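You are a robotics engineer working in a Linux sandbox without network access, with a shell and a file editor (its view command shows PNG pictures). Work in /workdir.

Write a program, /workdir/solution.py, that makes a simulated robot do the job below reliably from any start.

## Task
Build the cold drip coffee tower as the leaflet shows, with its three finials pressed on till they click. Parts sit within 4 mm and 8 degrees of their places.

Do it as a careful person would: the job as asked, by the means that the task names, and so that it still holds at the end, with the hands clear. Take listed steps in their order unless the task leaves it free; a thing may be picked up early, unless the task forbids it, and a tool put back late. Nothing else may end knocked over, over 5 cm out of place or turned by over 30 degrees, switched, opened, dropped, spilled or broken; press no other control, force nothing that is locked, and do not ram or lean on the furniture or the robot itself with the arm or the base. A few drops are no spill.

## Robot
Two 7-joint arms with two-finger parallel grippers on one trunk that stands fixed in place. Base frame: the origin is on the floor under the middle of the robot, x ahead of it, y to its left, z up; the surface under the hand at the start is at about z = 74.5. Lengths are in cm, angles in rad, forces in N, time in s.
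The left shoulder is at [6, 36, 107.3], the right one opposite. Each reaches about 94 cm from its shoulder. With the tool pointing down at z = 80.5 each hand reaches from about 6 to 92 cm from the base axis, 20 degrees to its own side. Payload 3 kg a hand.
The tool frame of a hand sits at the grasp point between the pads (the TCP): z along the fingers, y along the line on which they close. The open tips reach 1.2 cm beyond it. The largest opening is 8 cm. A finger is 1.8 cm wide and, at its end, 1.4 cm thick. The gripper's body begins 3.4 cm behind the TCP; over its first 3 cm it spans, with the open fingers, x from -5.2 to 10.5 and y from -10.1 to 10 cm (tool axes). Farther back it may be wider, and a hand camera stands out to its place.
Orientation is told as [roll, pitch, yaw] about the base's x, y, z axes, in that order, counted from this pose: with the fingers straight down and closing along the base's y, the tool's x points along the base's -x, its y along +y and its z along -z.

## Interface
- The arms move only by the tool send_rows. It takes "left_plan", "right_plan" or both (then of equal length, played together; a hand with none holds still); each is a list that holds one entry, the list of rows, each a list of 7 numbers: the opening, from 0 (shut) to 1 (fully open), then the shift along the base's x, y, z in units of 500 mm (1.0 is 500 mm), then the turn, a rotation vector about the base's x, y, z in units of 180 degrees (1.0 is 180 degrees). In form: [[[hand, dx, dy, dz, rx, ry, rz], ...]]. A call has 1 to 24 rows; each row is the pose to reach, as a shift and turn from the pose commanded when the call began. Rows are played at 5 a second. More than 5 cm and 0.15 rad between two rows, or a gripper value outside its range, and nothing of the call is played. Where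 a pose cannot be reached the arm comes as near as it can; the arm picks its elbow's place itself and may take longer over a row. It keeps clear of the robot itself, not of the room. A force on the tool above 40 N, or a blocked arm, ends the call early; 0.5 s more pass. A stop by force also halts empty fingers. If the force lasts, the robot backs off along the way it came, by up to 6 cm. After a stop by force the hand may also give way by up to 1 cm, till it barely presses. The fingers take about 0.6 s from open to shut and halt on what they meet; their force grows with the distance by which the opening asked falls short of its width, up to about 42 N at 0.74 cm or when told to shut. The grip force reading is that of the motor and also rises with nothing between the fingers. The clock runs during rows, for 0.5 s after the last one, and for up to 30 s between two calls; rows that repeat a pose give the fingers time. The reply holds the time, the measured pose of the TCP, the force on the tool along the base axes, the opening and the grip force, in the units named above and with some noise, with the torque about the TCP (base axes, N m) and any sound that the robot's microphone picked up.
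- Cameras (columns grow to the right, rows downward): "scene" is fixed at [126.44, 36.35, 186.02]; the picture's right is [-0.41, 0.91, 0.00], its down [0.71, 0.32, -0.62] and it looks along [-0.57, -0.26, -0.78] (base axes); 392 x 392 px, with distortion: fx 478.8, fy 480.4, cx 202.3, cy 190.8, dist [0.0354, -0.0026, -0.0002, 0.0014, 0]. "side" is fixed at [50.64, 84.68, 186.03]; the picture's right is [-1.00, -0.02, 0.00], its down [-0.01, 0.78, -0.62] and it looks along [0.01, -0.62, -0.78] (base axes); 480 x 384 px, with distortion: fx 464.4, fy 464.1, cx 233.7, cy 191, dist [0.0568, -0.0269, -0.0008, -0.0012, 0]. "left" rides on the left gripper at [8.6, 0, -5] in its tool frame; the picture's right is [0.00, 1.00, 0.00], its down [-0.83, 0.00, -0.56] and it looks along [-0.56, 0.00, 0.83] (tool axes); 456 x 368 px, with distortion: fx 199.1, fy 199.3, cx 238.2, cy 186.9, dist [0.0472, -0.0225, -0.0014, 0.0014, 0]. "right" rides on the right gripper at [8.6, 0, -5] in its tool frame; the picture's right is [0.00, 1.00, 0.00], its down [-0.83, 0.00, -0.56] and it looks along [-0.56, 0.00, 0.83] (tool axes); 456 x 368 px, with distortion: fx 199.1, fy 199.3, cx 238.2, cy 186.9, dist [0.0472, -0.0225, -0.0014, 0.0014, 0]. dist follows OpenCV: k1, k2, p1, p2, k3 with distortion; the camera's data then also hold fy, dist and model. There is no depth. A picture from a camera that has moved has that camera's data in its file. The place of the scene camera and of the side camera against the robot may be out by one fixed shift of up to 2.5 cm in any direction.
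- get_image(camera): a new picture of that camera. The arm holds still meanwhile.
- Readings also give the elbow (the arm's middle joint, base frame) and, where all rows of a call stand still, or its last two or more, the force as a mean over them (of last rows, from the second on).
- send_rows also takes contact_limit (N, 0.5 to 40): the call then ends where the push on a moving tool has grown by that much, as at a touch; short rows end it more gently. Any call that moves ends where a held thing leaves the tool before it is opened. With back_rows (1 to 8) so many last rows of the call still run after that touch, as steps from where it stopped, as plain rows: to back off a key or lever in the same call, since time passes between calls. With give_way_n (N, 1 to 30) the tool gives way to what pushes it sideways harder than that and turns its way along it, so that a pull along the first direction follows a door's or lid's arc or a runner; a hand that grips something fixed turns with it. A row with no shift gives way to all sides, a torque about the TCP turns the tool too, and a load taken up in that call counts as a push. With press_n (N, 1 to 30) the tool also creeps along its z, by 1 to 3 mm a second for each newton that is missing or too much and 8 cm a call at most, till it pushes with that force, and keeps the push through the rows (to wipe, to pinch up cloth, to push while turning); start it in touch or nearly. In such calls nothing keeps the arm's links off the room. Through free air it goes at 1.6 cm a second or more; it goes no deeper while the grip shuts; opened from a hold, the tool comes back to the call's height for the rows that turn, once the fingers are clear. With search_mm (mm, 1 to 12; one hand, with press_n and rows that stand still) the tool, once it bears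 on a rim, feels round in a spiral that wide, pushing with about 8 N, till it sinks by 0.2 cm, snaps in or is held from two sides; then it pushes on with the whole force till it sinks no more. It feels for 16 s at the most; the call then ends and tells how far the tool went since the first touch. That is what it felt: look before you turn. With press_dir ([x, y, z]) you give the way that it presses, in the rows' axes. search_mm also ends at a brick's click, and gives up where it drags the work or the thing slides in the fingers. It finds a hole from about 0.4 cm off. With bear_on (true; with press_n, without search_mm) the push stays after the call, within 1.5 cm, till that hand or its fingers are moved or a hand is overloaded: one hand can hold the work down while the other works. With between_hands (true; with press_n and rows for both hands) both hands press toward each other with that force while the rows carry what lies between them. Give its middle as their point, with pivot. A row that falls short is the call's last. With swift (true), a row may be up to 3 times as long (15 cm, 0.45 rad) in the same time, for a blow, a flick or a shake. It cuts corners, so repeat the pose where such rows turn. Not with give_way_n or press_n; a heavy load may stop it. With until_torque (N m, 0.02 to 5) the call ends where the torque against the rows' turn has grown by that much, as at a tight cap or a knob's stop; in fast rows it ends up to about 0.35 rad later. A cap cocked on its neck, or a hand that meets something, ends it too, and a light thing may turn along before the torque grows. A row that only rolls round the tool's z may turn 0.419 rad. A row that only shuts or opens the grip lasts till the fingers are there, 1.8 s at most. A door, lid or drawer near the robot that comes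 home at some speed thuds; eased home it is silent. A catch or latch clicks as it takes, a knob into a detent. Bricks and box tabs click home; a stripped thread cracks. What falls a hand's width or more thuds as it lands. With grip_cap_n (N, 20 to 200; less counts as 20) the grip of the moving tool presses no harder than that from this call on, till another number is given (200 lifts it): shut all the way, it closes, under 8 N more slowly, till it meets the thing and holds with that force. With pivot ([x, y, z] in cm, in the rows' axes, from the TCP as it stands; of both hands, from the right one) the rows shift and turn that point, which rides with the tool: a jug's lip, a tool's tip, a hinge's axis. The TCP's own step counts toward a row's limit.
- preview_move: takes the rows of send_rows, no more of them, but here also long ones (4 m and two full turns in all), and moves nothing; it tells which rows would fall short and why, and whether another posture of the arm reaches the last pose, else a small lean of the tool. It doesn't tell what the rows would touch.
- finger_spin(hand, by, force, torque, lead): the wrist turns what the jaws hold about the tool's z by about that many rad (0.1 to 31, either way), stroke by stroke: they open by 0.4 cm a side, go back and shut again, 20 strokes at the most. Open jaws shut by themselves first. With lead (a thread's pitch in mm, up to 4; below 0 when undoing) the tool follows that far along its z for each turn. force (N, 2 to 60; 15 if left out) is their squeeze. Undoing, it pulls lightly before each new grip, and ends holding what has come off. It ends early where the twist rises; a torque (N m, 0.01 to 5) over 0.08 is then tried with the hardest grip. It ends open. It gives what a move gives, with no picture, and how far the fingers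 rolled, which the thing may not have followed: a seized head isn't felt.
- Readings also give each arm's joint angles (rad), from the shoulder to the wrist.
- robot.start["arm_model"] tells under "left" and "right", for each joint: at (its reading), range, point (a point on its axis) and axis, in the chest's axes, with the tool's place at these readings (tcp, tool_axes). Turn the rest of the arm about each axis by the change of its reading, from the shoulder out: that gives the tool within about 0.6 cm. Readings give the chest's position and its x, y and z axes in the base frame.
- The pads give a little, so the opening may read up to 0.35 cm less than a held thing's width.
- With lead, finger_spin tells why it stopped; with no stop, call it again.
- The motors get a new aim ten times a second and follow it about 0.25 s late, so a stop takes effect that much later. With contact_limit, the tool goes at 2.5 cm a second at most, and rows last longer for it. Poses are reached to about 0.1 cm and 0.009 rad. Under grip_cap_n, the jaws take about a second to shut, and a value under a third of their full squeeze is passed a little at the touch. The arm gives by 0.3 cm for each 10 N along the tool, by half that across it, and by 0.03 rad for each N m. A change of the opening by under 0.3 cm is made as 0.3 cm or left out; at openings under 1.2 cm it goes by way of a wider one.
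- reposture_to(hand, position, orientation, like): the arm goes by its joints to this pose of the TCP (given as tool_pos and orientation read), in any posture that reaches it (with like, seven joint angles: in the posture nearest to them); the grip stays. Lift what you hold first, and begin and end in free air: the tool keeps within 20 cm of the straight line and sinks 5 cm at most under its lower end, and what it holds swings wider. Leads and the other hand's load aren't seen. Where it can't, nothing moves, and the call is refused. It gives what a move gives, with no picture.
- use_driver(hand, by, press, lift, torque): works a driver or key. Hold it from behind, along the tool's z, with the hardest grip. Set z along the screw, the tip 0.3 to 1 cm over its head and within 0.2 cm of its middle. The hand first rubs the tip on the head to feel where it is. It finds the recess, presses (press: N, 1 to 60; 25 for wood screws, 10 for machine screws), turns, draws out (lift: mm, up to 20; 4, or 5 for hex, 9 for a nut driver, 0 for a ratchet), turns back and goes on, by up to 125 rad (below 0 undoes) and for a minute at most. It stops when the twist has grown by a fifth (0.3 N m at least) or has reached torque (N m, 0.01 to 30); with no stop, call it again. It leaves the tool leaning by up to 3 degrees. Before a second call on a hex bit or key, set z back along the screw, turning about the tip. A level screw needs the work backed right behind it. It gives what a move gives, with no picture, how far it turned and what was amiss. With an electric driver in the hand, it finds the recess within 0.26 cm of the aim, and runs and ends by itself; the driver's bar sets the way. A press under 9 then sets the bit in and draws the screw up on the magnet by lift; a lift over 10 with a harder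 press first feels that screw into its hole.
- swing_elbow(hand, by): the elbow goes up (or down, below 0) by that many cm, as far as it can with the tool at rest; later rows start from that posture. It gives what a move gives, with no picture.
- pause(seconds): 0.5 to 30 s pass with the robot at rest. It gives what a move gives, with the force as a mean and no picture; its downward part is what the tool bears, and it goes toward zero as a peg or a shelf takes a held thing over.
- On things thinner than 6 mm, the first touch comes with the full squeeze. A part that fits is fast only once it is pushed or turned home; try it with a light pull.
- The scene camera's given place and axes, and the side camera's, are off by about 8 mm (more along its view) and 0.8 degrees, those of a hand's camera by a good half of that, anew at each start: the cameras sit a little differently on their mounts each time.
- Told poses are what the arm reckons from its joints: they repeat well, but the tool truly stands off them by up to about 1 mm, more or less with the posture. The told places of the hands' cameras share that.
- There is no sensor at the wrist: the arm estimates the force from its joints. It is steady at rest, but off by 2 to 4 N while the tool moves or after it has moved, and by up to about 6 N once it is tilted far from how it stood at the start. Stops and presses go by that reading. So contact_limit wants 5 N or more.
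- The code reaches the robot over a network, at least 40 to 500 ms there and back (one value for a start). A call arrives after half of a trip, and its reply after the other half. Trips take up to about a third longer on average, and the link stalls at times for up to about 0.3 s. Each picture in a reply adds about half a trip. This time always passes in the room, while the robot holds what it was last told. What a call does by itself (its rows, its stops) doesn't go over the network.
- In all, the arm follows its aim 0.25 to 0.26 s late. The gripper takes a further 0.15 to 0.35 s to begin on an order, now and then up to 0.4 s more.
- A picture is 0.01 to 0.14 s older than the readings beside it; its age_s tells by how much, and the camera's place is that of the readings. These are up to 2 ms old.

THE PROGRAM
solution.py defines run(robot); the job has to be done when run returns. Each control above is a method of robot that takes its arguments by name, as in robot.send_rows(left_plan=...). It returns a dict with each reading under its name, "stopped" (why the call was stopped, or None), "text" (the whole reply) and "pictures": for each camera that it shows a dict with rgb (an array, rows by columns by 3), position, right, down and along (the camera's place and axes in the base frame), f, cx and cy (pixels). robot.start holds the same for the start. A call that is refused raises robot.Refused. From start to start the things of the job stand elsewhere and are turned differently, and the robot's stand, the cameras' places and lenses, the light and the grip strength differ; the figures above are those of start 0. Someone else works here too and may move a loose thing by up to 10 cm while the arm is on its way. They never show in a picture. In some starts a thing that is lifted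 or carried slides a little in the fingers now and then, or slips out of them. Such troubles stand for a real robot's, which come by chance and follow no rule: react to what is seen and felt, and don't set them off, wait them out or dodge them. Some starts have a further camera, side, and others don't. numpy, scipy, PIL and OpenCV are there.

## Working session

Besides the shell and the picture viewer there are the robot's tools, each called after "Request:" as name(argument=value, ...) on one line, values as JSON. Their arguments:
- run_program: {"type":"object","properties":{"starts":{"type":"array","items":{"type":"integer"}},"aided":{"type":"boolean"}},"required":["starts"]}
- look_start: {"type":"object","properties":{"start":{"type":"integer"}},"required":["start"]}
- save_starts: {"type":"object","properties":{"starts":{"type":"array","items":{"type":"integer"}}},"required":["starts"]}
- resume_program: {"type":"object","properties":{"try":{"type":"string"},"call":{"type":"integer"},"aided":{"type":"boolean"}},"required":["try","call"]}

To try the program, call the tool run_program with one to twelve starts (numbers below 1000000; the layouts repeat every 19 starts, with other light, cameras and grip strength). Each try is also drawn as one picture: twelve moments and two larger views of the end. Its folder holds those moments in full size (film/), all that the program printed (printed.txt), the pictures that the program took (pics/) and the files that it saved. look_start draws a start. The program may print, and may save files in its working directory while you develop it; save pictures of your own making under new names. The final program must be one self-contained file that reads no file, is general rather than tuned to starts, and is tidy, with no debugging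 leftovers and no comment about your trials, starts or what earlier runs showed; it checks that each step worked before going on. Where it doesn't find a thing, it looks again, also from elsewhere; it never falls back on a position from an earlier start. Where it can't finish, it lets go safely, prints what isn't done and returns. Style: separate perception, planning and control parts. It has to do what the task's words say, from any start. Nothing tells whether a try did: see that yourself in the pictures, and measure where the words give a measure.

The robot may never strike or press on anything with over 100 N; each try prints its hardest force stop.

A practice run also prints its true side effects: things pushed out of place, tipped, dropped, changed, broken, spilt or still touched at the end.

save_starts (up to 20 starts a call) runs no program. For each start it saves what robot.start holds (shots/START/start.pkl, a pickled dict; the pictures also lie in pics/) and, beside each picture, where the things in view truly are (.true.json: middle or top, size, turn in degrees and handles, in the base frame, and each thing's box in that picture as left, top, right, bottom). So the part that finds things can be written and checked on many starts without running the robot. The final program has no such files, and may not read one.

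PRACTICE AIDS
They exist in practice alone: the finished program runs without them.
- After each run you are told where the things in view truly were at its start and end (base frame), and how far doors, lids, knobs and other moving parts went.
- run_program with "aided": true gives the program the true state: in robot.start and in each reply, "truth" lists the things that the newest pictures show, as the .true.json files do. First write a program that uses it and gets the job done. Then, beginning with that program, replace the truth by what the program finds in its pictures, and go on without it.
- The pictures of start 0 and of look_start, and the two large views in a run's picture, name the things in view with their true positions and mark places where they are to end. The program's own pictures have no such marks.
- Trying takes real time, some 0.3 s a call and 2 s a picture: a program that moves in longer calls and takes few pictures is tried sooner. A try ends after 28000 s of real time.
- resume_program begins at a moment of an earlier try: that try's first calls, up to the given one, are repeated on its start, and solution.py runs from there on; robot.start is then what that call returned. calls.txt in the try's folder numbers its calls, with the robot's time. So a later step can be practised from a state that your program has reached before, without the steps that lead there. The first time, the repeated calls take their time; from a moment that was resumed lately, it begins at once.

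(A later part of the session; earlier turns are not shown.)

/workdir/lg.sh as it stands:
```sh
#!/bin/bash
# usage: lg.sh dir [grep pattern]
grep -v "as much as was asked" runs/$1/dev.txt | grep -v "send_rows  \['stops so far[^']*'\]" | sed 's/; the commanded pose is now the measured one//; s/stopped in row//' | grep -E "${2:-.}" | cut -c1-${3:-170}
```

```bash
cd /workdir && cat src/l_build.py
```

```text
NOMINAL_TABLE = 74.5
TOUCH = 6.0  # the push at which a feeling move ends
STRIDE, CARRYING_STRIDE = 4.0, 1.5  # in each row; a part that is dropped at speed would fly or roll far
STRAY = 10.0  # how far someone else may move a thing
SURVEY_HEIGHT = 33.5
SURVEY_POSES = [(58, 10, 0, 10), (36, 10, 0, 5), (36, 42, 0, 5), (58, 45, 0, 10), (62, 55, -80, 0), (70, 32, -150, 0),
                (45, 50, -70, 10), (45, 8, 60, 5), (66, 12, 50, 15)]  # x, y, yaw and pitch of the left hand


class Builder:
    """Takes the leaflet's steps one by one, and keeps track of where everything is."""

    def __init__(self, robot):
        self.troubles = (Mishap, robot.Refused, ValueError, cv2.error)  # the last two where pictures allow no fit
        self.arms = [Arm(robot, "left"), Arm(robot, "right")]
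        self.bench, self.tower, self.active = Bench(NOMINAL_TABLE), None, None
        self.missing = []  # parts that have gone, where they were last
        self.reachable = {}  # parts that the tower won't keep the hands from, and where they were then
        self.errand = None  # the part for whose sake others are being taken away
        self.vain_searches = 0
        self.failures = 0  # in a row
        self.tried = []  # the moves that were begun meanwhile

    # ---- Getting about ---------------------------------------------------------------

    def travel(self, arm, end, then=None):
        """Goes to a pose by a clear path, such that the arm can go on straight to another."""
        arm.raise_elbow()
        if arm.load and not is_pinched(arm.load, arm.gap):
            self.look_at_load(arm)
        hand, stride = hand_spheres(arm.gap, arm.load), CARRYING_STRIDE if arm.load else STRIDE
        paths = (path for ways in ways_out(arm.pose, end) for path in routes(
            arm.chain, arm.joints, arm.pose, end, ways, hand, self.bench.obstacles(), self.bench.height, stride, then))
        for path in itertools.islice(paths, 4):
            if arm.can_follow(path if then is None else np.r_[path, [then]]):
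                arm.trail.append(np.r_[[arm.pose], path])
                stopped = arm.play(path)
                if stopped or not arm.is_at(end, 1.5):
                    raise Mishap(f"the {arm.side} arm was held up: {stopped}")
                return True
        return False

    def rise(self, arm, height):
        """Takes the whole hand above a height, straight up or drawn back first."""
        hand = hand_spheres(arm.gap, arm.load)
        lack = -hand_gaps(arm.pose[None], hand, [], height)[0, 0]
        return lack < 0.5 or any(self.travel(arm, shifted(drawn_back(arm.pose, back), lack * UP)) for back in (0, 4, 9))

    @contextlib.contextmanager
    def wary_of(self, arm, *hazes):
        """Lifts the hand above spaces in which something may be, and keeps the hands out of them meanwhile."""
        hand = hand_spheres(arm.gap, arm.load)
        gaps = hand_gaps(arm.pose[None], hand, hazes, self.bench.height)[0, 1:]
        if gaps.min() < 0:
            self.rise(arm, max(space.pose[2, 3] for space, gap in zip(hazes, gaps) if gap < 0) + 1)
        before, self.bench.hazes = self.bench.hazes, self.bench.hazes + list(hazes)
        try:
            yield
        finally:
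            self.bench.hazes = before

    def retrace(self, arm):
        """Goes back along the last path, if that is still clear."""
        path = arm.trail.pop() if arm.trail else None
        if path is None or not arm.is_at(path[-1], 1.0):
            return False
        gaps = hand_gaps(path, hand_spheres(arm.gap, arm.load), self.bench.obstacles(), self.bench.height)
        return bool((gaps >= np.minimum(gaps[-1], 0.3)).all()) and not arm.play(path[::-1])

    def ease(self, arm):
        """Takes a cramped arm a little way towards an easier posture."""
        hand = hand_spheres(arm.gap, arm.load)
        paths = escapes(arm.chain, arm.joints, arm.pose, hand, self.bench.obstacles(), self.bench.height)
        path = next(filter(arm.can_follow, itertools.islice(paths, 8)), None)
        return path is not None and not arm.play(path)

    def backtracking(self, arm):
        """Yields where the arm is, and then at each earlier or easier place to which it goes."""
        for _ in range(4):
            yield
            if not (self.retrace(arm) or self.ease(arm)):
                return

    def park(self, arm):
        """Takes an arm to its side of the robot, high over the table."""
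        pose = make_pose([33, 57 * arm.sign, self.bench.height + 37.5], TOOL_DOWN)
        if not any(arm.is_at(pose) or self.travel(arm, pose) for _ in self.backtracking(arm)):
            if not self.rise(arm, self.bench.height + 44):
                raise Mishap(f"the {arm.side} arm finds no way back")
            arm.reposture(shifted(pose, 10 * UP))
            arm.go(pose)
        if arm.is_contorted(0.6):
            arm.reposture(pose)

    def use(self, arm):
        """Only one arm works at a time; the other waits at its side."""
        if self.active is not arm:
            self.park(self.arms[arm is self.arms[0]])
            self.active = arm
        return arm

    def arm_for(self, point):
        return self.use(self.active if self.active and abs(point[1]) < 8 else self.arms[int(point[1] < 0)])

    # ---- Looking ---------------------------------------------------------------------

    def look_at(self, arm, targets, count, choices=(), earlier=(), others=True):
        """Pictures of some points from several sides. The choices are the tool's axes to prefer."""
        hand, views = hand_spheres(arm.gap, arm.load), []
        yaws = np.array([0, 1.2, -1.2, 2.2, -2.2]) + RANDOM.uniform(-0.4, 0.4) * bool(self.failures)
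        choices = [*choices, *[tool_axes(yaw) for yaw in yaws if not arm.load]]

        def plan(axes):
            eyes = [view.eye for view in [*earlier, *views]]
            return viewpoints(arm.chain, axes, targets, hand, arm.load, self.bench, count - len(views), eyes)

        worths = [plan(axes)[1] * (1.4 if k == 0 else 1) for k, axes in enumerate(choices)] if others else [0]
        for k in np.argsort(worths)[::-1]:
            views += [arm.look() for tool in plan(choices[k])[0][::-1] if self.travel(arm, tool)]
            if len(views) == count:
                break
        return views

    def look_at_load(self, arm):
        """Takes a picture, and corrects how the load sits in the hand."""
        view = arm.look()
        arm.load = fit_load(arm.load, arm.load_views, self.bench.things(), arm.first_down)
        return view

    def look_round(self, arm, centre):
        """Pictures of the table round a place."""
        around = lattice(*[np.linspace(-13, 13, 5)] * 2, [0]).reshape(-1, 3)
        choices = [arm.pose[:3, :3]] if arm.load else []
        return self.look_at(arm, np.r_[centre[:2], self.bench.height + 3] + around, 4, choices)

    def sweep(self, arm, shift=0 * UP):
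        """Pictures of the arm's half of the table from above."""
        views = []
        for x, y, yaw, pitch in SURVEY_POSES:
            pose = make_pose([x, y * arm.sign, self.bench.height + SURVEY_HEIGHT] + shift,
                             tool_axes(np.radians(yaw) * arm.sign, np.radians(pitch)))
            poses = shifted(pose, np.outer([0, 6, 12], UP))
            clear = hand_gaps(poses, hand_spheres(arm.WIDEST), self.bench.obstacles(), self.bench.height).min(1) > 2.5
            if clear.any() and self.travel(self.use(arm), poses[clear][0]):
                arm.set_gap(arm.WIDEST)
                views.append(arm.look())
        return views

    def survey(self):
        """Finds how the cameras sit, and what is on the table."""
        for arm in self.arms:
            arm.go(shifted(arm.pose, max(0, NOMINAL_TABLE + SURVEY_HEIGHT - arm.pose[2, 3]) * UP))
        views, heights = [], []
        for arm in self.arms:
            own = self.sweep(arm)
            arm.mount, height = calibrate(own, NOMINAL_TABLE)
            views += own
            heights.append(height)
        self.bench = survey_bench(views, float(np.median([NOMINAL_TABLE, *heights])))

    def known(self, kind):
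        return [part for part in self.bench.parts if part.kind is kind]

    def loose(self, kind=None):
        fixed = self.tower.parts() if self.tower else []
        return [part for part in self.bench.parts if kind in (None, part.kind) and part not in fixed]

    def lacking(self):
        """How many parts of each kind are not known to be anywhere."""
        counts = {kind: count - len(self.known(kind)) for kind, count in CONTENTS.items()}
        return {kind: count for kind, count in counts.items() if count > 0}

    def lose(self, part):
        if part in self.bench.parts:
            self.bench.parts.remove(part)
        self.missing.append(part)

    def note_gone(self, views, *but):
        """Takes note of the loose parts that these views no longer show."""
        gone = [part for part in self.loose() if part not in but and is_gone(part, views, self.bench)]
        for part in gone:
            self.lose(part)
        return gone

    def search_seats(self, centre, reach):
        """Looks whether a part that is lacking has fallen into a seat within some reach of a place."""
        for seat in self.tower.vacant() if self.tower else []:
            ghost = Part(seat.kind, self.tower.goal(seat))
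            if seat.kind not in self.lacking() or np.linalg.norm((ghost.centre - centre)[:2]) > reach:
                continue
            with self.wary_of(self.active, haze(ghost.centre, 0.7 * ghost.reach, ghost.skin(200)[:, 2].max() + 1)):
                views = self.look_at(self.arm_for(ghost.centre), ghost.skin(), 3)
            found = len(views) > 1 and find_in_seat(seat, ghost.pose, views, self.bench)
            if found and not any(clash(found, other) for other in self.loose()):
                self.bench.parts.append(found)
                self.tower.admit(found, seat)

    def search_near(self, part):
        """Looks round the place where a part was last."""
        views = self.look_round(self.arm_for(part.centre), part.centre)
        self.note_gone(views)
        low, high = part.centre[:2] - part.reach - 18, part.centre[:2] + part.reach + 18
        self.bench.parts += find_parts(self.lacking(), views, self.bench, self.bench.things(), low, high)

    def search_table(self):
        """Looks over the whole table for the parts that are lacking, from other places than before."""
        shift = np.r_[RANDOM.uniform(-5, 5, 2), 0]
        views = [view for arm in self.arms for view in self.sweep(arm, shift)]
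        self.note_gone(views)
        low, high = self.bench.outline.min(0), self.bench.outline.max(0)
        self.bench.parts += find_parts(self.lacking(), views, self.bench, self.bench.things(), low, high)
        if self.tower and self.lacking():
            self.search_tower(views)
        self.missing = []

    def search_tower(self, views):
        """Looks for parts that have fallen onto the tower."""
        middle, height = self.tower.foot.part.centre, self.tower.top() + 10 - self.bench.height
        arm = self.arm_for(middle)
        views = views + self.look_at(arm, np.concatenate([part.skin() for part in self.tower.parts()]), 3)
        self.bench.parts += find_parts(self.lacking(), views, self.bench, self.bench.things(),
                                       middle[:2] - 13, middle[:2] + 13, height, keen=True)
        self.search_seats(middle, BASE.radius)

    def catch_up(self):
        """Looks for the parts that have gone, before a hand comes near the table again."""
        while self.missing:
            with self.wary_of(self.active, *[haze(part.centre, 18, self.bench.height + 15) for part in self.missing]):
                part = self.missing[0]
                self.search_seats(part.centre, 7)
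                if part.kind in self.lacking():
                    self.search_near(part)
                self.missing = [other for other in self.missing[1:] if other.kind in self.lacking()]
                if part.kind in self.lacking():
                    self.search_table()

    def inspect(self, arm, part, choices=()):
        """Takes close pictures of a part, and corrects its pose."""
        with self.wary_of(arm, haze(part.centre, part.kind.radius + STRAY, part.skin(200)[:, 2].max() - 1)):
            plain = part.kind in (SHORT_POST, LONG_POST, DECK) and part.axis[2] > 0.99
            views = self.look_at(arm, part.skin(), 2 if plain else 3, choices)
        if len(views) < 2:
            raise Mishap(f"the {arm.side} hand gets no view of the {part.kind.name}")
        if self.tower and part in self.tower.parts():
            self.follow_tower(arm, [], views)
            return views
        found = find_again(part, views, self.bench)
        if found is None:
            self.lose(part)
            raise Mishap(f"the {part.kind.name} is not where it was")
        part.pose, part.score = found.pose, found.score
        if self.note_gone(views, part):
            raise Mishap(f"the {self.missing[0].kind.name} has been moved")
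        return views

    def confirm(self, part, views):
        """Checks that the newest view shows the part where the others did, and refines its pose."""
        things = self.bench.things(part)
        motion, share = fit_parts([part], views[-1:], things, spring([0.3, 0.3, 0.02], 0.01))
        drift = np.linalg.norm(to_world(motion, part.centre[None])[0] - part.centre)
        if drift > 0.4 or share < 0.25 or is_gone(part, views[-1:], self.bench):
            raise Mishap(f"the {part.kind.name} has shifted")
        motion, _ = fit_parts([part], views, things, spring(0.2, 0.05), FINE)
        part.pose = levelled(Part(part.kind, motion @ part.pose), views, things).pose

    def follow_tower(self, arm, guides, views):
        """Corrects the tower's place from the views. If they don't show it there, finds it anew and says so."""
        if fit_tower(self.tower, guides, views, self.bench):
            return True
        foot = self.tower.foot.part
        with self.wary_of(arm, haze(foot.centre, BASE.radius + STRAY, self.tower.top())):
            views = self.look_round(arm, foot.centre)
        if not (views and find_tower(self.tower, views, self.bench)):
            raise Mishap("the tower is not where it was")
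        return False

    # ---- Picking and placing ---------------------------------------------------------

    def planner(self, part, seats, later=None, change=0.3, bench=None):
        """The change is the cost of taking the other arm."""
        chains, costs = zip(*[(arm.chain, 0 if arm is self.active else change) for arm in self.arms])
        return Planner(part, seats, self.tower, bench or self.bench, chains, costs, self.tried, later)

    def approach(self, arm, part, move, views):
        """Brings the open hand in front of a part, and adds a picture from there to the views.
        Tells whether the part is turned as the move supposes."""
< truncated lines 287-366 >
...f"a {part.kind.name} is no longer in its place")

    def insert(self, arm, seat):
        """Sets the load into its seat, and feels for the way in if it bears on a rim."""
        for _ in range(3):
            views = self.carry(arm, self.tower.goal(seat), seat.entry + 2.5, guide_points(self.tower, seat))
            if not self.follow_tower(arm, seat.supports, views):
                continue
            self.check_guides(arm, seat, views)
            views.append(self.poise(arm, self.tower.goal(seat), seat.entry + 0.7))
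            if not self.follow_tower(arm, seat.supports, views):
                continue
            left = self.lower(arm, self.tower.goal(seat), seat.entry + 0.7)
            for _ in range(2):
                if left > 0.3:
                    target = shifted(arm.pose, -left * UP)
                    arm.stand(5, press_n=9, search_mm=4, press_dir=[0, 0, -1])
                    arm.go(shifted(arm.pose, 0.3 * UP))
                    left = self.sink(arm, target)
            if abs(left) <= np.clip(0.4 * seat.entry, 0.35, 0.7):
                return
            arm.go(shifted(arm.pose, (seat.entry + 2.5 - left) * UP), 1.0)
        raise Mishap(f"the {seat.kind.name} does not go in")

    def release(self, arm):
        """Opens the hand and draws it back. Gives the part where it was let go."""
        part, retreat = arm.held(), retreat_of(arm.load.kind, inverse(arm.load.pose))
        arm.load = None
        arm.set_gap(open_gap(max(arm.gap, arm.width)))
        self.bench.parts.append(part)
        arm.go(drawn_back(arm.pose, retreat), 1.0)
        return part

    def check_seat(self, arm, part, seat):
        """Makes sure from pictures that a part that was let go sits in its seat."""
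        views = [arm.look()]
        views += self.look_at(arm, part.skin(), 1, [arm.pose[:3, :3]], views)
        goal, things = self.tower.goal(seat), self.bench.things(part)
        start = Part(part.kind, shifted(part.pose, (goal[2, 3] - part.pose[2, 3]) * UP))
        motion, share = fit_parts([start], views, things, spring([0.2, 0.2, 0.1], 0.03))
        part.pose, part.score = motion @ start.pose, share
        if share < 0.25 or not self.tower.admit(part, seat):
            raise Mishap(f"the {part.kind.name} does not sit in its place")

    def put_by(self, arm, goal):
        """Sets the load down on the table."""
        self.carry(arm, goal, LIFT)
        self.poise(arm, goal, 1.2)
        self.lower(arm, goal, 1.2)
        return self.release(arm)

    def put_down(self, arm):
        """Gets rid of the load safely, in another way each time that this has failed."""
        goals = self.planner(arm.held(), []).refuges(arm.chain, arm.source.pose)
        goals = (goal for goal in goals if placements(arm, goal, self.bench))
        goals = list(itertools.islice(goals, max(1, self.failures - 1)))
        if not goals:
            raise Mishap(f"no place was found to put down the {arm.load.kind.name}")
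        self.put_by(arm, goals[-1])

    def let_down(self, arm, depth):
        """Lowers the load straight down till it bears, and lets go."""
        self.sink(arm, shifted(arm.pose, -max(depth, 0) * UP))
        self.release(arm)

    def put_back(self, arm):
        """Lets the load down again if it is still over the place where it was taken. Tells whether it did."""
        away = arm.held().centre - arm.source.centre
        if np.linalg.norm(away[:2]) > 1 or away[2] > 2 * LIFT or angle_between(arm.held().axis, arm.source.axis) > 0.3:
            return False
        self.let_down(arm, away[2])
        return True

    def drag(self, index, start, end):
        """Draws what lies under the shut fingertips along the table."""
        arm = self.use(self.arms[index])
        arm.set_gap(0)
        if self.travel(arm, shifted(start, 2.5 * UP), start):
            if abs(self.sink(arm, start)) < 0.5:
                arm.go(shifted(arm.pose, (end - start)[:3, 3]), 0.25, press_n=TOUCH)
            arm.go(shifted(arm.pose, 4.5 * UP), 1.0)

    def shift(self, part, seats, later=None):
        """Makes one move with a part: into a seat, or by. With what will stand there later, only by."""
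        rough = self.planner(part, seats, later).direct()
        if np.isfinite(rough.cost):
            arm, choices = self.use(self.arms[rough.arm]), [swing(rough.take[:3, 2], -UP) @ rough.take[:3, :3]]
        else:
            arm, choices = self.arm_for(part.centre), []
        views, change = self.inspect(arm, part, choices), 0.3
        if any(self.tower.admit(part, seat) for seat in seats):
            return
        for _ in range(4):
            planner = self.planner(part, seats, later, change)
            move = planner.aside() if later else planner.best()
            stroke = self.failures > 1 and move.cost > 3 * planner.FAIR_COST and planner.stroke()
            if stroke:
                self.drag(*stroke)
            if stroke or not np.isfinite(move.cost):
                raise Mishap(f"no grip was found for the {part.kind.name}")
            if self.arms[move.arm] is not arm:
                arm, change = self.use(self.arms[move.arm]), 10.0
                views = self.inspect(arm, part)
                continue
            self.tried.append(move)
            if self.approach(arm, part, move, views):
                break
            self.tried.pop()
        else:
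            raise Mishap(f"it is not plain how the {part.kind.name} lies")
        self.pick(arm, part, move, views)
        if move.seat:
            snaps = arm.snaps
            self.insert(arm, move.seat)
            move.seat.pressed = part.kind is FINIAL and arm.snaps > snaps
            self.check_seat(arm, self.release(arm), move.seat)
        else:
            self.put_by(arm, move.goal)

    def blocker_of(self, part):
        """The part to put by first, where other parts are what keeps the hands from this one."""
        def within_reach(without):
            return self.planner(part, [], bench=self.bench.without(without)).within_reach()

        def gap(other):
            return other.distance(part.skin()).min()

        if within_reach([]):
            return None
        near = sorted((other for other in self.loose() if other is not part and gap(other) < 12), key=gap)
        top = self.tower.last_in()[:5]
        if top and not within_reach(near):
            return top[0] if within_reach(near + top) else None
        movable = (other for other in near if np.isfinite(self.planner(other, []).aside().cost))
        return next(movable, None) if within_reach(near) else None

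    def fetch(self, part, seats):
        """Moves a part, or first what is in the way."""
        blocker = self.blocker_of(part) if self.failures or part is self.errand else None
        if blocker:
            self.errand = part
        self.shift(*((blocker, []) if blocker else (part, seats)))

    def hover(self, top, gap, yaws):
        """Brings a hand with the fingers down to just above a point, at one of these yaws. Gives the arm."""
        tools = make_pose(top, turn(np.outer(yaws, UP)) @ TOOL_DOWN)
        for arm in sorted(self.arms, key=lambda arm: arm is not self.active):
            self.use(arm).set_gap(gap)
            costs = posture_costs(arm.chain, tools, self.bench.obstacles(), self.bench.height)
            costs += 0.2 * np.abs(twist_between(arm.pose, tools))
            if any(self.travel(arm, shifted(tool, 2.5 * UP), tool) for tool in tools[np.argsort(costs)[:4]]):
                return arm
        raise Mishap("the arms find no way to a finial")

    def straighten(self, seat):
        """Pinches a finial from two sides in turn, which sets it upright on its pin."""
        self.follow_tower(self.active, seat.supports, self.look_at(self.active, seat.part.skin(), 2))
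        height, width = FINIAL.grips[0]
        middle = self.tower.goal(seat)[:3, 3] + (height + 0.15) * UP
        for yaw in (0, np.pi / 2):
            arm = self.hover(middle, open_gap(width), [yaw, yaw + np.pi])
            if not arm.go(make_pose(middle, arm.pose[:3, :3]), 0.45, contact_limit=TOUCH + 1):
                arm.set_gap(0)
                arm.set_gap(open_gap(width))
            arm.go(shifted(arm.pose, 4.5 * UP), 1.0)

    def press(self, seat):
        """Presses a finial home with the shut fingertips."""
        if self.failures:
            self.straighten(seat)
        top = self.tower.goal(seat)[:3, 3] + (FINIAL.height + 1.2) * UP
        arm = self.hover(top, 0, np.arange(12) * np.pi / 6)
        snaps = arm.snaps
        arm.look()
        proud = self.sink(arm, make_pose(top))
        if -0.3 < proud < 0.18 + 0.1 * self.failures:
            arm.stand(10, press_n=30)
            for _ in range(6):
                if arm.snaps == snaps and arm.go(shifted(arm.pose, -0.15 * UP), 0.05):
                    break
        arm.go(shifted(arm.pose, 4.5 * UP), 1.0)
        seat.pressed = arm.snaps > snaps
        if proud < -0.45:
            self.lose(seat.part)
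            seat.part = None
            raise Mishap("a finial is not on its pin")
        if not seat.pressed:
            raise Mishap("a finial has not clicked")

    # ---- The job ---------------------------------------------------------------------

    def recover(self):
        """After a mishap, brings the hands into a state from which a step can begin anew."""
        for arm in [arm for arm in self.arms if arm.load]:
            part, load, arm.load = arm.held(), arm.load, None
            arm.stand(4)
            if arm.gap < arm.EMPTY:
                arm.set_gap(min(arm.width, 2.0))
                self.lose(part)
                continue
            arm.load = load
            self.look_at_load(arm)
            if self.put_back(arm):
                continue
            if self.failures > 1:
                self.park(arm)
            self.put_down(arm)

    def persist(self, done, action, tries):
        """Repeats an action till its aim is reached."""
        for _ in range(tries):
            if done():
                break
            try:
                self.recover()
                self.catch_up()
                if self.failures > 1 or self.active.is_contorted():
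                    self.park(self.active)
                if not done():
                    action()
                self.failures, self.tried = 0, []
            except self.troubles as mishap:
                print(f"Trying again: {mishap}")
                self.failures += 1
        return done()

    def find_base(self):
        if not self.known(BASE):
            return self.search_table()
        base = self.known(BASE)[0]
        self.inspect(self.arm_for(base.centre), base)
        self.tower = Tower(base)

    def crowding(self):
        """The loose parts near the base of which it isn't known whether they can be reached in their turn."""
        return [part for part in self.loose() if self.tower.distance(part.centre) < 22
                and np.linalg.norm(part.centre - self.reachable.get(part, np.inf)) > 1]

    def make_room(self):
        """Moves a part away from the base if the tower would later keep the hands from it."""
        for part in self.crowding()[:1]:
            steps = [step for step in self.tower.steps if not self.finished(step)]
            before = list(itertools.takewhile(lambda step: step[0].kind is not part.kind, steps))
            coming = [Part(seat.kind, self.tower.goal(seat)) for seat in itertools.chain(*before)]
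            if coming and len(before) < len(steps):
                if part.kind is FINIAL:
                    self.inspect(self.arm_for(part.centre), part)
                used = [other for step in before for other in self.loose(step[0].kind)]
                later, seats = self.bench.obstacles(part, *used) + coming, steps[len(before)]
                planner = self.planner(part, seats, later)
                if planner.onward_cost(part.pose) > planner.FAIR_COST + 2 and np.isfinite(planner.aside().cost):
                    self.shift(part, seats, later)
            self.reachable[part] = part.centre

    def advance(self):
        """Does the next thing towards finishing the first step that isn't."""
        step = next(step for step in self.tower.steps if not self.finished(step))
        kind, free = step[0].kind, [seat for seat in step if not seat.part]
        unpressed = [seat for seat in step if seat.part and kind is FINIAL and not seat.pressed]
        here = self.active.pose[:3, 3]
        parts = sorted(self.loose(kind), key=lambda part: (round(part.axis[2]), np.linalg.norm(part.centre - here)))
        strays = [part for part in self.loose()
                  if part is self.errand or self.tower.distance(part.centre) < BASE.radius]
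        if strays and self.failures < 4:
            self.fetch(strays[0], free if strays[0].kind is kind else [])
        elif unpressed:
            self.press(unpressed[0])
        elif parts:
            self.fetch(parts[self.failures // 2 % len(parts)], free)
        elif self.vain_searches < 3:
            self.search_table()
            self.vain_searches += not self.loose(kind)
        else:
            raise Impasse(f"no {kind.name} is to be found")

    @staticmethod
    def finished(seats):
        return all(seat.part and (seat.pressed or seat.kind is not FINIAL) for seat in seats)

    def build(self):
        """Takes the leaflet's steps in their order."""
        self.survey()
        self.persist(lambda: not self.lacking(), self.search_table, 1)
        if not self.persist(lambda: self.tower, self.find_base, 5):
            raise Impasse("the base is not to be found")
        seats = []
        for step in self.tower.steps:
            seats += step
            self.persist(lambda: not self.crowding(), self.make_room, len(self.crowding()) + 4)
            if not self.persist(lambda: self.finished(seats), self.advance, 14 + 4 * len(step)):
                raise Impasse(f"the tries for the {step[0].kind.name} are used up")

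    def leave(self):
        """Puts down what is still held, takes the hands away and tells what isn't done."""
        self.missing = []
        self.persist(lambda: not any(arm.load for arm in self.arms), lambda: None, 3)
        for arm in sorted(self.arms, key=lambda arm: arm is not self.active):
            try:
                if arm.load:
                    self.let_down(arm, arm.held().skin(200)[:, 2].min() - self.bench.height)
                self.park(arm)
            except self.troubles as mishap:
                print(f"The {arm.side} arm stays where it is: {mishap}")
        undone = [step[0].kind.name for step in self.tower.steps if not self.finished(step)] if self.tower else ["all"]
        print(f"Not done: {', '.join(undone)}." if undone else "The tower is built.")


def run(robot):
    builder = Builder(robot)
    try:
        builder.build()
    except (Impasse, *builder.troubles) as mishap:
        print(f"Giving up: {mishap}")
    builder.leave()
```

```bash
cd /workdir && ./lg.sh 045_start136 "." 260 | awk -F's ' '{ if ($1+0>=950 && $1+0<=1290) print }'
```

```text
955s c576 p163 inspect deck 2 [51.64 34.29 77.16] err[0.14 0.09 0.06] t0.0/0 s0.74 dyaw-0.0 moved 0.1
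959s c580 p164   confirm [51.63 34.29 77.16] err[0.13 0.09 0.06] t0.0/0 s0.74 dyaw0.0
959s c580 p164 PICK deck left c3.1 seat lean 0 slant 0
962s c582 p165   confirm [51.63 34.29 77.16] err[0.13 0.09 0.06] t0.0/0 s0.74 dyaw-0.0
966s c584 p165   gap 5.74 q [-0.26  0.32  0.19  2.45 -0.16  0.38 -0.46]
985s c594 p168   load [0.05 0.17 0.01] [-0.02  0.03 -3.9 ] s0.72
985s c594 p168   tower True 0.55 ['[73.33 -1.84 94.96] err[ 0.13  0.16 -0.04] t0.0/0 s0.58']
985s c594 p168 AMISS [64.69 -8.31 94.96] err[0.09 0.09 0.06] t0.0/0 s0.55
985s c594 p168 NOWAY left [ 68.89   1.88 104.94] [50.06  3.69 79.74] [-0. -0. -1.] [ 0.15  0.6   0.48  1.33 -0.28  1.28  0.26]
988s c595 p168 RETRACE True
988s c595 p168 NOWAY left [ 66.9   -7.48 109.47] [50.06  3.69 79.74] [-0. -0. -1.] [ 0.35  0.77  0.5   0.95 -0.35  1.5   0.36]
994s c596 p168 RETRACE True
994s c596 p168 NOWAY left [ 63.36  10.24 127.92] [50.06  3.69 79.74] [-0. -0. -1.] [ 0.04  0.33  0.51  1.13 -0.16  1.72  0.12]
1004s c598 p168 RETRACE True
1004s c598 p168 NOWAY left [54.11 38.6  81.43] [50.06  3.69 79.74] [-0. -0. -1.] [-0.31  0.33  0.23  2.45 -0.19  0.38 -0.45]
1006s c599 p168 RETRACE True
1006s c599 p168 MISHAP the left arm finds no way to carry the deck
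1007s c601 p169   load [ 0. -0.  0.] [-0.09 -0.   -0.12] s0.70
1007s c601 p169 PUTBACK False
1017s c605 p170   load [-0.  0. -0.] [ 0.08 -0.08 -0.03] s0.70
1019s c607 p171   load [ 0. -0.  0.] [-0.02 -0.   -0.06] s0.67
1020s c608 p171   over [49.96 11.99 76.72] err[ 0.06 -0.01  0.12] t0.0/0 s0.67 dyaw-0.2 lean 0
1023s c609 p171   left 0.39
1026s c611 p171 PUTBY deck [50.03 11.96 75.94] [-0.   -0.01  1.  ]
1044s c624 p174 INSEAT long post 3 [64.55 -8.41 94.89] err[-0.05 -0.01 -0.01] t0.2/0 s0.60
1044s c624 p174 BLOCKER deck None
1052s c630 p176 inspect deck 2 [49.82 11.93 75.52] err[-0.08  0.03 -0.08] t4.7/5 s0.67 dyaw-0.4 moved 0.5
1056s c634 p177   confirm [49.82 11.93 75.54] err[-0.08  0.03 -0.06] t4.7/5 s0.67 dyaw-0.4
1056s c634 p177 PICK deck right c4.2 seat lean 5 slant 0
1059s c636 p178   confirm [49.83 11.93 75.55] err[-0.07  0.03 -0.05] t4.7/5 s0.67 dyaw-0.4
1063s c638 p178   gap 5.74 q [ 0.34  0.69  0.54  1.97 -0.53  0.56 -0.35]
1080s c648 p181   load [-0.    0.07 -0.02] [ 0.04 -0.3  -0.05] s0.55
1080s c648 p181   tower True 0.46 ['[73.13 -1.94 94.85] err[-0.07  0.06 -0.15] t0.0/0 s0.58']
1083s c650 p182   load [ 0.  0. -0.] [0.01 0.01 0.02] s0.53
1083s c650 p182   tower True 0.49 ['[73.11 -1.97 94.86] err[-0.09  0.03 -0.14] t0.0/0 s0.58']
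1085s c651 p182   over [ 66.87  -2.75 102.95] err[-0.13 -0.05 -0.05] t0.0/0 s0.53 dyaw-0.0 lean 1
1089s c652 p182   left 0.05
1094s c658 p184 SEATED deck [ 66.92  -2.74 100.51] err[-0.08 -0.04 -0.09] t0.0/0 s0.60 dyaw-0.0 cpu 156
1108s c668 p187 inspect finial 3 [45.98 -5.97 75.43] err[-0.02  0.03 -0.07] t90.0/88 s0.59 moved 0.1
1114s c672 p188   confirm [45.98 -5.97 75.44] err[-0.02  0.03 -0.06] t90.0/88 s0.59
1114s c672 p188 inspect finial 4 [45.98 -5.97 75.44] err[-0.02  0.03 -0.06] t90.0/88 s0.62 moved 0.0
1114s c672 p188 PICK finial right c8.3 seat lean 0 slant 90
1118s c674 p189   confirm [45.99 -5.97 75.45] err[-0.01  0.03 -0.05] t90.0/88 s0.59
1124s c677 p189   gap 1.81 q [-0.06  0.48  0.63  2.34 -0.63  0.48 -2.84]
1129s c679 p189     send_rows  19 (right hand): the held thing left the tool; the commanded pose is now th ['heard: thud'] [47.38, -6.89, 103.04] [-0.1, 0.5, -0.1] 0.0
1129s c679 p189 MISHAP the finial slipped out of the right hand
1130s c680 p189     send_rows  ['heard: thud, thud'] [47.39, -6.92, 103.03] [-0.4, 1.1, 0.0] 0.0
1141s c686 p190   elbow [-0.67 -0.73  1.27  2.45  0.8   1.1  -0.2 ] [-0.25 -0.34  0.91  2.5   0.34  0.88  0.14] [ 0.02 -0.02 -0.03]
1149s c695 p193 search_near finial ['[ 48.05 -23.3   76.5 ] err[-0.05 -0.    0.  ] t11.4/0 s0.67', '[ 52.12 -19.16  76.55] err[4.02 4.14 0.05] t0.0/0 s0.66']
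1163s c705 p195   elbow [-0.33 -0.75  0.81  2.5   0.56  1.34  0.14] [ 0.1  -0.56  0.46  2.52  0.3   1.22  0.37] [ 0.03 -0.01  0.01]
1206s c736 p204   elbow [-0.15 -0.5   0.81  2.38  0.43  1.24  0.41] [ 0.18 -0.39  0.52  2.39  0.27  1.19  0.55] [ 0.05 -0.01 -0.01]
1243s c761 p212   elbow [ 0.25  0.81  0.81  1.09 -0.56  1.44  0.88] [ 0.44  0.7   0.45  1.11 -0.29  1.38  0.77] [-0.03  0.02  0.04]
1261s c776 p217 INSEAT finial 3 NONE
1272s c785 p220 INSEAT finial 3 NONE
1280s c794 p223 INSEAT finial 3 NONE
1280s c794 p223 search_table {'finial': 2}
1280s c794 p223 BLOCKER finial None
```

```bash
cd /workdir && sed -n 283,370p src/l_build.py
```

```text
    def approach(self, arm, part, move, views):
        """Brings the open hand in front of a part, and adds a picture from there to the views.
        Tells whether the part is turned as the move supposes."""
        retreat = retreat_of(part.kind, inverse(part.pose) @ move.take)
        arm.set_gap(min(open_gap(move.width), arm.opening * arm.WIDEST))
        if not any(self.travel(arm, drawn_back(move.take, retreat), move.take) for _ in self.backtracking(arm)):
            raise Mishap(f"the {arm.side} arm finds no way to the {part.kind.name}")
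        arm.set_gap(open_gap(move.width))
        views.append(arm.look())
        before = Part(part.kind, part.pose)
        self.confirm(part, views)
        if part.kind is not FINIAL:
            move.take = part.pose @ inverse(before.pose) @ move.take
            return True
        part.pose = (find_again(part, views, self.bench) or part).pose
        move.take = shifted(move.take, part.centre - before.centre)
        return move.as_ball or angle_between(part.axis, before.axis) < 0.35

    def pick(self, arm, part, move, views):
        """Takes the part that is in front of the open hand, and lifts it."""
        kind, front = part.kind, drawn_back(move.take, retreat_of(part.kind, inverse(part.pose) @ move.take))
        try:
            if not arm.is_at(front, 0.15):
                arm.go(front)
            arm.go(move.take, 0.45, contact_limit=TOUCH + 1)
            if not arm.is_at(move.take, 0.3):
                raise Mishap(f"the fingers met something at the {kind.name}")
            views.append(arm.look())
            self.confirm(part, views)
            arm.shut_on(move.width)
            if abs(arm.gap - move.width + 0.1) > 0.45 + 0.3 * move.as_ball:
                raise Mishap(f"the fingers closed to {arm.gap} cm on the {kind.name}")
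        except Mishap:
            arm.set_gap(open_gap(move.width))
            arm.go(front, 1.5)
            raise
        arm.width, arm.source, arm.first_down = move.width, part, -arm.pose[2, :3]
        arm.load = squared_up(Part(kind, inverse(views[-1].tool) @ (upright(part) if move.as_ball else part).pose))
        self.bench.parts.remove(part)
        arm.go(shifted(arm.pose, max(lift_of(kind), self.tower.take_out(part)) * UP), 1.0)
        if kind is FINIAL:
            arm.go(drawn_back(arm.pose, LIFT), 1.0)

    def carry(self, arm, goal, above, targets=None):
        """Brings the load over its goal, with pictures of the targets on the way. Gives the pictures."""
        views, tools = [], placements(arm, goal, self.bench)[:8]
        for tool in (tool for _ in self.backtracking(arm) for tool in tools):
            if targets is not None and len(views) < 2:
                views += self.look_at(arm, targets, 2, [tool[:3, :3]], views, others=False)
                views = views or self.look_at(arm, targets, 2, [arm.pose[:3, :3]], others=False)
            if self.travel(arm, shifted(tool, above * UP), tool):
                return views + [self.look_at_load(arm)]
        raise Mishap(f"the {arm.side} arm finds no way to carry the {arm.load.kind.name}")

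    def poise(self, arm, goal, above):
        """Brings the load to just above its goal. Gives a picture from there."""
        if arm.go(shifted(aligned(arm.load, goal, arm.pose), above * UP), 0.5, contact_limit=2 * TOUCH):
            arm.go(shifted(arm.pose, 2 * UP), 1.0)
            raise Mishap(f"the {arm.load.kind.name} met something on its way down")
        return self.look_at_load(arm)

    def lower(self, arm, goal, above):
        """Lets the poised load down on its goal till it bears. Gives how far above the goal it has stopped."""
        target = aligned(arm.load, goal, arm.pose)
        if not arm.is_at(shifted(target, above * UP), 0.03):
            arm.go(shifted(target, above * UP))
        return self.sink(arm, target)

    def sink(self, arm, target):
        """Goes down slowly to just below a pose, or till it touches. Gives how far above the pose it has stopped."""
        arm.go(shifted(arm.pose, (target[2, 3] - 0.6 - arm.pose[2, 3]) * UP), 0.22, contact_limit=TOUCH)
        return arm.pose[2, 3] - target[2, 3]

    def check_guides(self, arm, seat, views):
        """Makes sure that the newest parts of the tower, if they are to guide the load, are still in their seats."""
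        newest = self.tower.last_in()[:len(seat.supports)]
        for part in [guide.part for guide in seat.supports if guide.part in newest]:
            if self.failures < 2 and is_amiss(part, views, self.bench):
                with self.wary_of(arm, haze(part.centre, part.reach, self.tower.top() + 1)):
                    self.tower.take_out(part)
                    self.lose(part)
                    self.put_down(arm)
                raise Mishap(f"a {part.kind.name} is no longer in its place")

    def insert(self, arm, seat):
        """Sets the load into its seat, and feels for the way in if it bears on a rim."""
        for _ in range(3):
```

```bash
cd /workdir && cat src/g_track.py
```

```text
# ---- Following known parts -----------------------------------------------------------

LEAST_SHARE = 0.36  # of a contour that lies on edges where the part is truly there
SEATED_SCORE = 0.38  # an empty seat has edges too, so a part in it has to show more plainly than elsewhere


def levelled(part, views, things):
    """A part that stands or lies nearly flat does so exactly; fits what is then left free."""
    kind, axis = part.kind, part.axis
    flat = max((UP, unit(axis * [1, 1, 0])), key=lambda other: other @ axis)
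    if angle_between(flat, axis) > max(0.05, 0.3 / kind.reach):
        return part
    axes = swing(axis, flat) @ part.pose[:3, :3]
    pose = make_pose(part.centre - axes @ kind.middle, axes)
    stiffness = spring(0.2, [1e-4, 1e-4, 0.05])
    return Part(kind, fit_parts([Part(kind, pose)], views, things, stiffness)[0] @ pose, part.score)


def find_again(part, views, bench):
    """The part as close views show it near where it was taken to be, or None."""
    kind, things, keen = part.kind, bench.things(part), not part.kind.keyed and bench.perch(part.centre) > 0
    evidence = Evidence(views, bench, things, keen)
    if kind is FINIAL:
        candidates = [finial_near(part.centre, evidence, bench, things)]
    else:
        candidates = [examine(kind, pose, evidence, bench, things) for pose in variants(kind, part.pose)]
    if max(other.score for other in candidates) < SURE_SCORE:
        reach = kind.reach + 11
        low, high = part.centre[:2] - reach, part.centre[:2] + reach
        candidates += find_parts({kind: 1}, views, bench, things, low, high, keen=keen)
    best = max(candidates, key=score_of)
    return levelled(best, views, things) if best.score > LEAST_SCORE else None


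def leaning_guesses(kind, goal, outlines):
    """Poses of a part that leans in its seat: far to each side, and wherever its contour runs along edges."""
    def leaning(turns):
        return shifted(goal, 0.35 * UP) @ make_pose(axes=turn(turns))

    poses = leaning(lattice(*[np.linspace(-0.48, 0.48, 25)] * 2, [0]).reshape(-1, 3))
    matches = outlines.match(kind, to_world(poses, kind.middle[None])[:, 0], poses[:, :3, 2])
    return np.r_[leaning(0.45 * heading(np.arange(6) * np.pi / 3)), poses[np.argsort(-matches)[:4]]]


def find_in_seat(seat, goal, views, bench):
    """The part that the views show in a seat or caught just above it, or None."""
    kind, things = seat.kind, bench.things()
    if kind is STONE:  # through the glass it shows by its edges, but not in its own colour
        screens = bench.things(seat.supports[0].part)
        motion, share = fit_parts([Part(kind, goal)], views, screens, spring([0.2, 0.2, 0.1], 0.03))
        best = Part(kind, motion @ goal, share)
    else:
        on_pin_tips = shifted(goal, seat.entry * UP + 0.9 * heading(np.arange(6) * np.pi / 3))
        askew = on_pin_tips if kind is DECK else leaning_guesses(kind, goal, Outlines(views, bench, things))
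        poses = np.r_[shifted(goal, np.linspace(0, seat.entry * UP, 3)), askew]
        evidence = Evidence(views, bench, things, keen=True)
        best = max((examine(kind, pose, evidence, bench, things) for pose in poses), key=score_of)
    return best if best.score > SEATED_SCORE else None


def is_gone(part, views, bench):
    """Whether the views show bare table or mat where the part should be, and not its edges."""
    kind, bare = part.kind, []
    chosen = np.flatnonzero(kind.colours < SHADE)[::max(1, len(kind.skin) // 120)]
    points, normals = to_world(part.pose, kind.skin[chosen]), kind.normals[chosen] @ part.pose[:3, :3].T
    for view in views:
        pixels = view.project(points)
        shows = view.shows(pixels) & ((unit(view.eye - points) * normals).sum(1) > 0.5)
        shows &= np.linalg.norm(view.eye - points, axis=1) < 45
        shows[shows] = ~hidden(points[shows], view.eye, bench.things() + load_of(view))
        bare.append(sample(colour_image(view, bench.height), pixels[shows])[:, [TABLE, MAT]].sum(1) / 255)
    bare = np.concatenate(bare)
    if len(bare) < len(chosen) / 3 or bare.mean() < 0.6:
        return False
    return fit_parts([part], views, bench.things(part), spring(0.1, 0.01))[1] < LEAST_SHARE


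def squared_up(load):
    """Closing jaws bring a part's axis into the plane midway between them."""
    if load.kind is DECK:
        origin = load.pose[:3, 3] * [0.5, 1, 1]
        return Part(DECK, make_pose(origin, swing(load.axis, unit(load.axis * [1, 0, 1])) @ load.pose[:3, :3]))
    held_at = -load.pose[:3, 3] @ load.axis
    axes = swing(load.axis, unit(load.axis * [1, 0, 1])) @ load.pose[:3, :3]
    return Part(load.kind, make_pose((load.pose[:3, 3] + held_at * load.axis) * [1, 0, 1] - held_at * axes[:, 2], axes))


def is_pinched(load, gap):
    """Whether a part in the tool's frame is as wide between the pads as they are apart."""
    pads = lattice([-0.7, 0, 0.7], [-gap / 2, gap / 2], np.linspace(-0.6, 1.1, 6)).reshape(-1, 3)
    return abs(load.distance(pads).min()) < 0.3


def load_share(load, views, things):
    """How much of a held part's contour lies on edges. Its rings count extra, as only they show a slide."""
    likeness, on_ring = [np.zeros(1)], [np.ones(1, bool)]
    for view in views:
        points, tangents = visible_contour([load], view.tool, view, things)
        if len(points):
            _, offsets, strengths = find_edges(view, to_world(view.tool, points), tangents @ view.tool[:3, :3].T, 2)
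            likeness.append((strengths * np.exp(-0.5 * (offsets / FINE[-1]) ** 2)).max(1))
            on_ring.append(np.abs(tangents @ load.axis) < 0.1)
    likeness, on_ring = np.concatenate(likeness), np.concatenate(on_ring)
    return float(likeness.mean() + likeness[on_ring].mean()) / 2


def load_near(start, views, things, shifts, turns, blurs=COARSE_TO_FINE):
    """Fits a part in the hand from a guess, which may be off by so much along and about the tool's axes."""
    stiffness = spring(shifts, turns, -start.centre)
    motion, _ = fit_parts([start], views, things, stiffness, blurs, [view.tool for view in views])
    part = Part(start.kind, motion @ start.pose)
    return replace(part, score=load_share(part, views, things))


def fit_held_deck(load, view, things):
    """How a deck sits in the hand. Held by one side, it may sink or rise between the pads, and tilt either way."""
    def fitted(pose):
        return load_near(Part(DECK, pose), [view], things, [0.15, 0.15, 0.1], [0.01, 0.02, 0.03])

    kept = fitted(load.pose)
    if kept.score > 0.62:
        return kept
    tilts = turn(lattice([-0.06, 0, 0.06], [-0.07, 0, 0.07], [0]).reshape(-1, 3))
    moves = make_pose(np.outer(np.arange(-0.8, 0.9, 0.4), UP)[:, None], tilts).reshape(-1, 4, 4)
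    best = fitted(max(map(fitted, moves @ load.pose), key=score_of).pose)
    return best if best.score > kept.score + 0.06 else kept


def fit_load(load, views, things, first_down):
    """How a part sits in the hand: as before, unless the newest views plainly show that it has swung, or slid
    along the fingers or down. First down is the way down, in the tool's axes, when the part was taken."""
    if load.kind is DECK:
        return fit_held_deck(load, views[-1], things)
    gap = views[-1].gap
    views = [view for view in views[-3:] if abs(view.gap - gap) < 0.3]
    best = replace(load, score=load_near(load, views, things, [0.03, 0.03, 0.05], 0.003, FINE).score)
    merit = best.score * is_pinched(load, gap)
    if merit > 0.65:
        return best
    ways, may_swing = [UP], load.kind is not FINIAL
    for down in (first_down, -views[-1].tool[2, :3]):
        ways += [down] * bool(max(down @ way for way in ways) < 0.96)
    poses = [shifted(load.pose, length * way) for way in ways for length in np.arange(-0.4, 3.3, 0.4)]
    poses += [make_pose(axes=turn(angle * EY)) @ load.pose for angle in np.arange(-0.44, 0.5, 0.125) if may_swing]
    moved = [load_near(guess, views, things, [0.03, 0.02, 0.3], [0.003, 0.08 if may_swing else 0.003, 0.003])
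             for guess in (Part(load.kind, pose) for pose in poses) if is_pinched(guess, gap)]
    options = [(merit, best)]
    sight = unit(CAMERA_IN_TOOL[:3, 3])  # a shift along the camera's line to the fingers hardly shows
    for part in (part for part in moved if is_pinched(part, gap)):
        plain = np.linalg.norm(np.cross(part.centre - load.centre, sight)) > 0.22
        doubt = 0.22 / len(views) + 0.06 * (angle_between(part.axis, load.axis) > 0.05)
        options.append((part.score - doubt, part) if plain else (part.score - 0.1, best))
    return max(options, key=operator.itemgetter(0))[1]


def fit_tower(tower, guides, views, bench):
    """Corrects the tower as a whole, then the parts that will guide the next one. Tells whether it is there."""
    parts = tower.parts()
    stiffness = spring([0.5, 0.5, 0.05], [1e-4, 1e-4, 0.03])
    motion, share = fit_parts(parts, views, bench.things(*parts), stiffness)
    if share < LEAST_SHARE:
        return False
    for part in parts:
        part.pose = motion @ part.pose
    for guide in [seat.part for seat in guides if seat.part and seat is not tower.foot]:
        stiffness = spring([0.04, 0.04, 0.01], 1e-4)
        guide.pose = fit_parts([guide], views, bench.things(guide), stiffness, FINE)[0] @ guide.pose
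    return True


def is_amiss(part, views, bench):
    """Whether the views should show much of a seated part, and its edges aren't there."""
    things = bench.things(part)
    shown = sum(len(visible_contour([part], np.eye(4), view, things + load_of(view))[0]) for view in views)
    return shown > 100 and fit_parts([part], views, things, spring(0.04, 1e-4), FINE)[1] < LEAST_SHARE


def find_tower(tower, views, bench):
    """Looks for a tower that has been moved as a whole. Tells whether it was found."""
    parts, foot = tower.parts(), tower.foot.part.pose
    things = bench.things(*parts)
    evidence = Evidence(views, bench, things)
    disc = np.concatenate([part.skin(200) for part in parts if part.kind.keyed]) - foot[:3, 3]
    beside = 10.5 * heading(np.arange(40) * np.pi / 20)

    def score(places):
        on, off = (evidence.at(np.pad(places, ((0, 0), (0, 1)))[:, None] + foot[:3, 3] + points)
                   for points in (disc, beside))
        return on[..., [BOARD, DARK]].sum(-1).mean(1) - on[..., TABLE].mean(1) + 0.5 * off[..., TABLE].mean(1)

    place, _ = evolve(score, lattice(*[np.arange(-14.0, 15, 2)] * 2).reshape(-1, 2), 1.0, keep=6, children=8)
    fits = []
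    for spin in spun(np.arange(-1.0, 1.1, 0.125)):
        guess = shifted(foot, np.r_[place, 0]) @ spin @ inverse(foot)
        moved = [Part(part.kind, guess @ part.pose) for part in parts]
        motion, share = fit_parts(moved, views, things, spring([0.6, 0.6, 0.05], [1e-4, 1e-4, 0.08]))
        fits.append((share, motion @ guess))
    share, motion = max(fits, key=lambda fit: fit[0])
    for part in parts if share > LEAST_SHARE else []:
        part.pose = motion @ part.pose
    return share > LEAST_SHARE


def guide_points(tower, seat):
    """Points on what the next part has to meet, to aim the camera at."""
    ring = heading(np.arange(12) * np.pi / 6)
    bottom = tower.goal(seat)[:3, 3]
    if seat.kind is DECK:
        tips = [guide.part.pose[:3, 3] + guide.kind.height * UP for guide in seat.supports]
        return np.concatenate([tip + 0.3 * ring[::3] for tip in tips])
    radius = min(seat.kind.radius, 3.0)
    return np.r_[bottom + seat.entry * UP + 0.5 * radius * ring[::2], bottom + seat.entry * UP + radius * ring]
```

```bash
cd /workdir && for k in 131 132 133 134 135 137 138 139 140 141 147; do echo "== $k"; cat runs/045_start$k/printed.txt; ./lg.sh 045_start$k "MISHAP|AMISS|INSEAT" 200; done; grep -l AMISS runs/04[345]*/dev.txt
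```

```text
== 131
Trying again: the filter stone has shifted
Trying again: the filter stone is not where it was
The tower is built.
597s c343 p100 MISHAP the filter stone has shifted
610s c352 p103 MISHAP the filter stone is not where it was
== 132
The tower is built.
== 133
Trying again: the long post slipped out of the right hand
The tower is built.
654s c442 p127 MISHAP the long post slipped out of the right hand
== 134
Trying again: the finial is not where it was
The tower is built.
942s c527 p153 MISHAP the finial is not where it was
== 135
The tower is built.
== 137
The tower is built.
== 138
The tower is built.
== 139
The tower is built.
== 140
Trying again: the filter stone has shifted
Trying again: a long post is no longer in its place
The tower is built.
470s c308 p90 MISHAP the filter stone has shifted
707s c471 p138 AMISS [52.54  9.86 94.87] err[ 0.14  1.46 -0.63] t0.0/11 s0.50
730s c482 p140 MISHAP a long post is no longer in its place
744s c494 p143 INSEAT long post 3 [52.56  8.33 95.47] err[ 0.16 -0.07 -0.03] t11.2/11 s0.57
== 141
Trying again: the filter stone has shifted
Trying again: a finial has not clicked
The tower is built.
628s c342 p100 MISHAP the filter stone has shifted
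1265s c689 p194 MISHAP a finial has not clicked
== 147
The tower is built.
runs/043_start89/dev.txt
runs/043_start91/dev.txt
runs/045_start136/dev.txt
runs/045_start140/dev.txt
```

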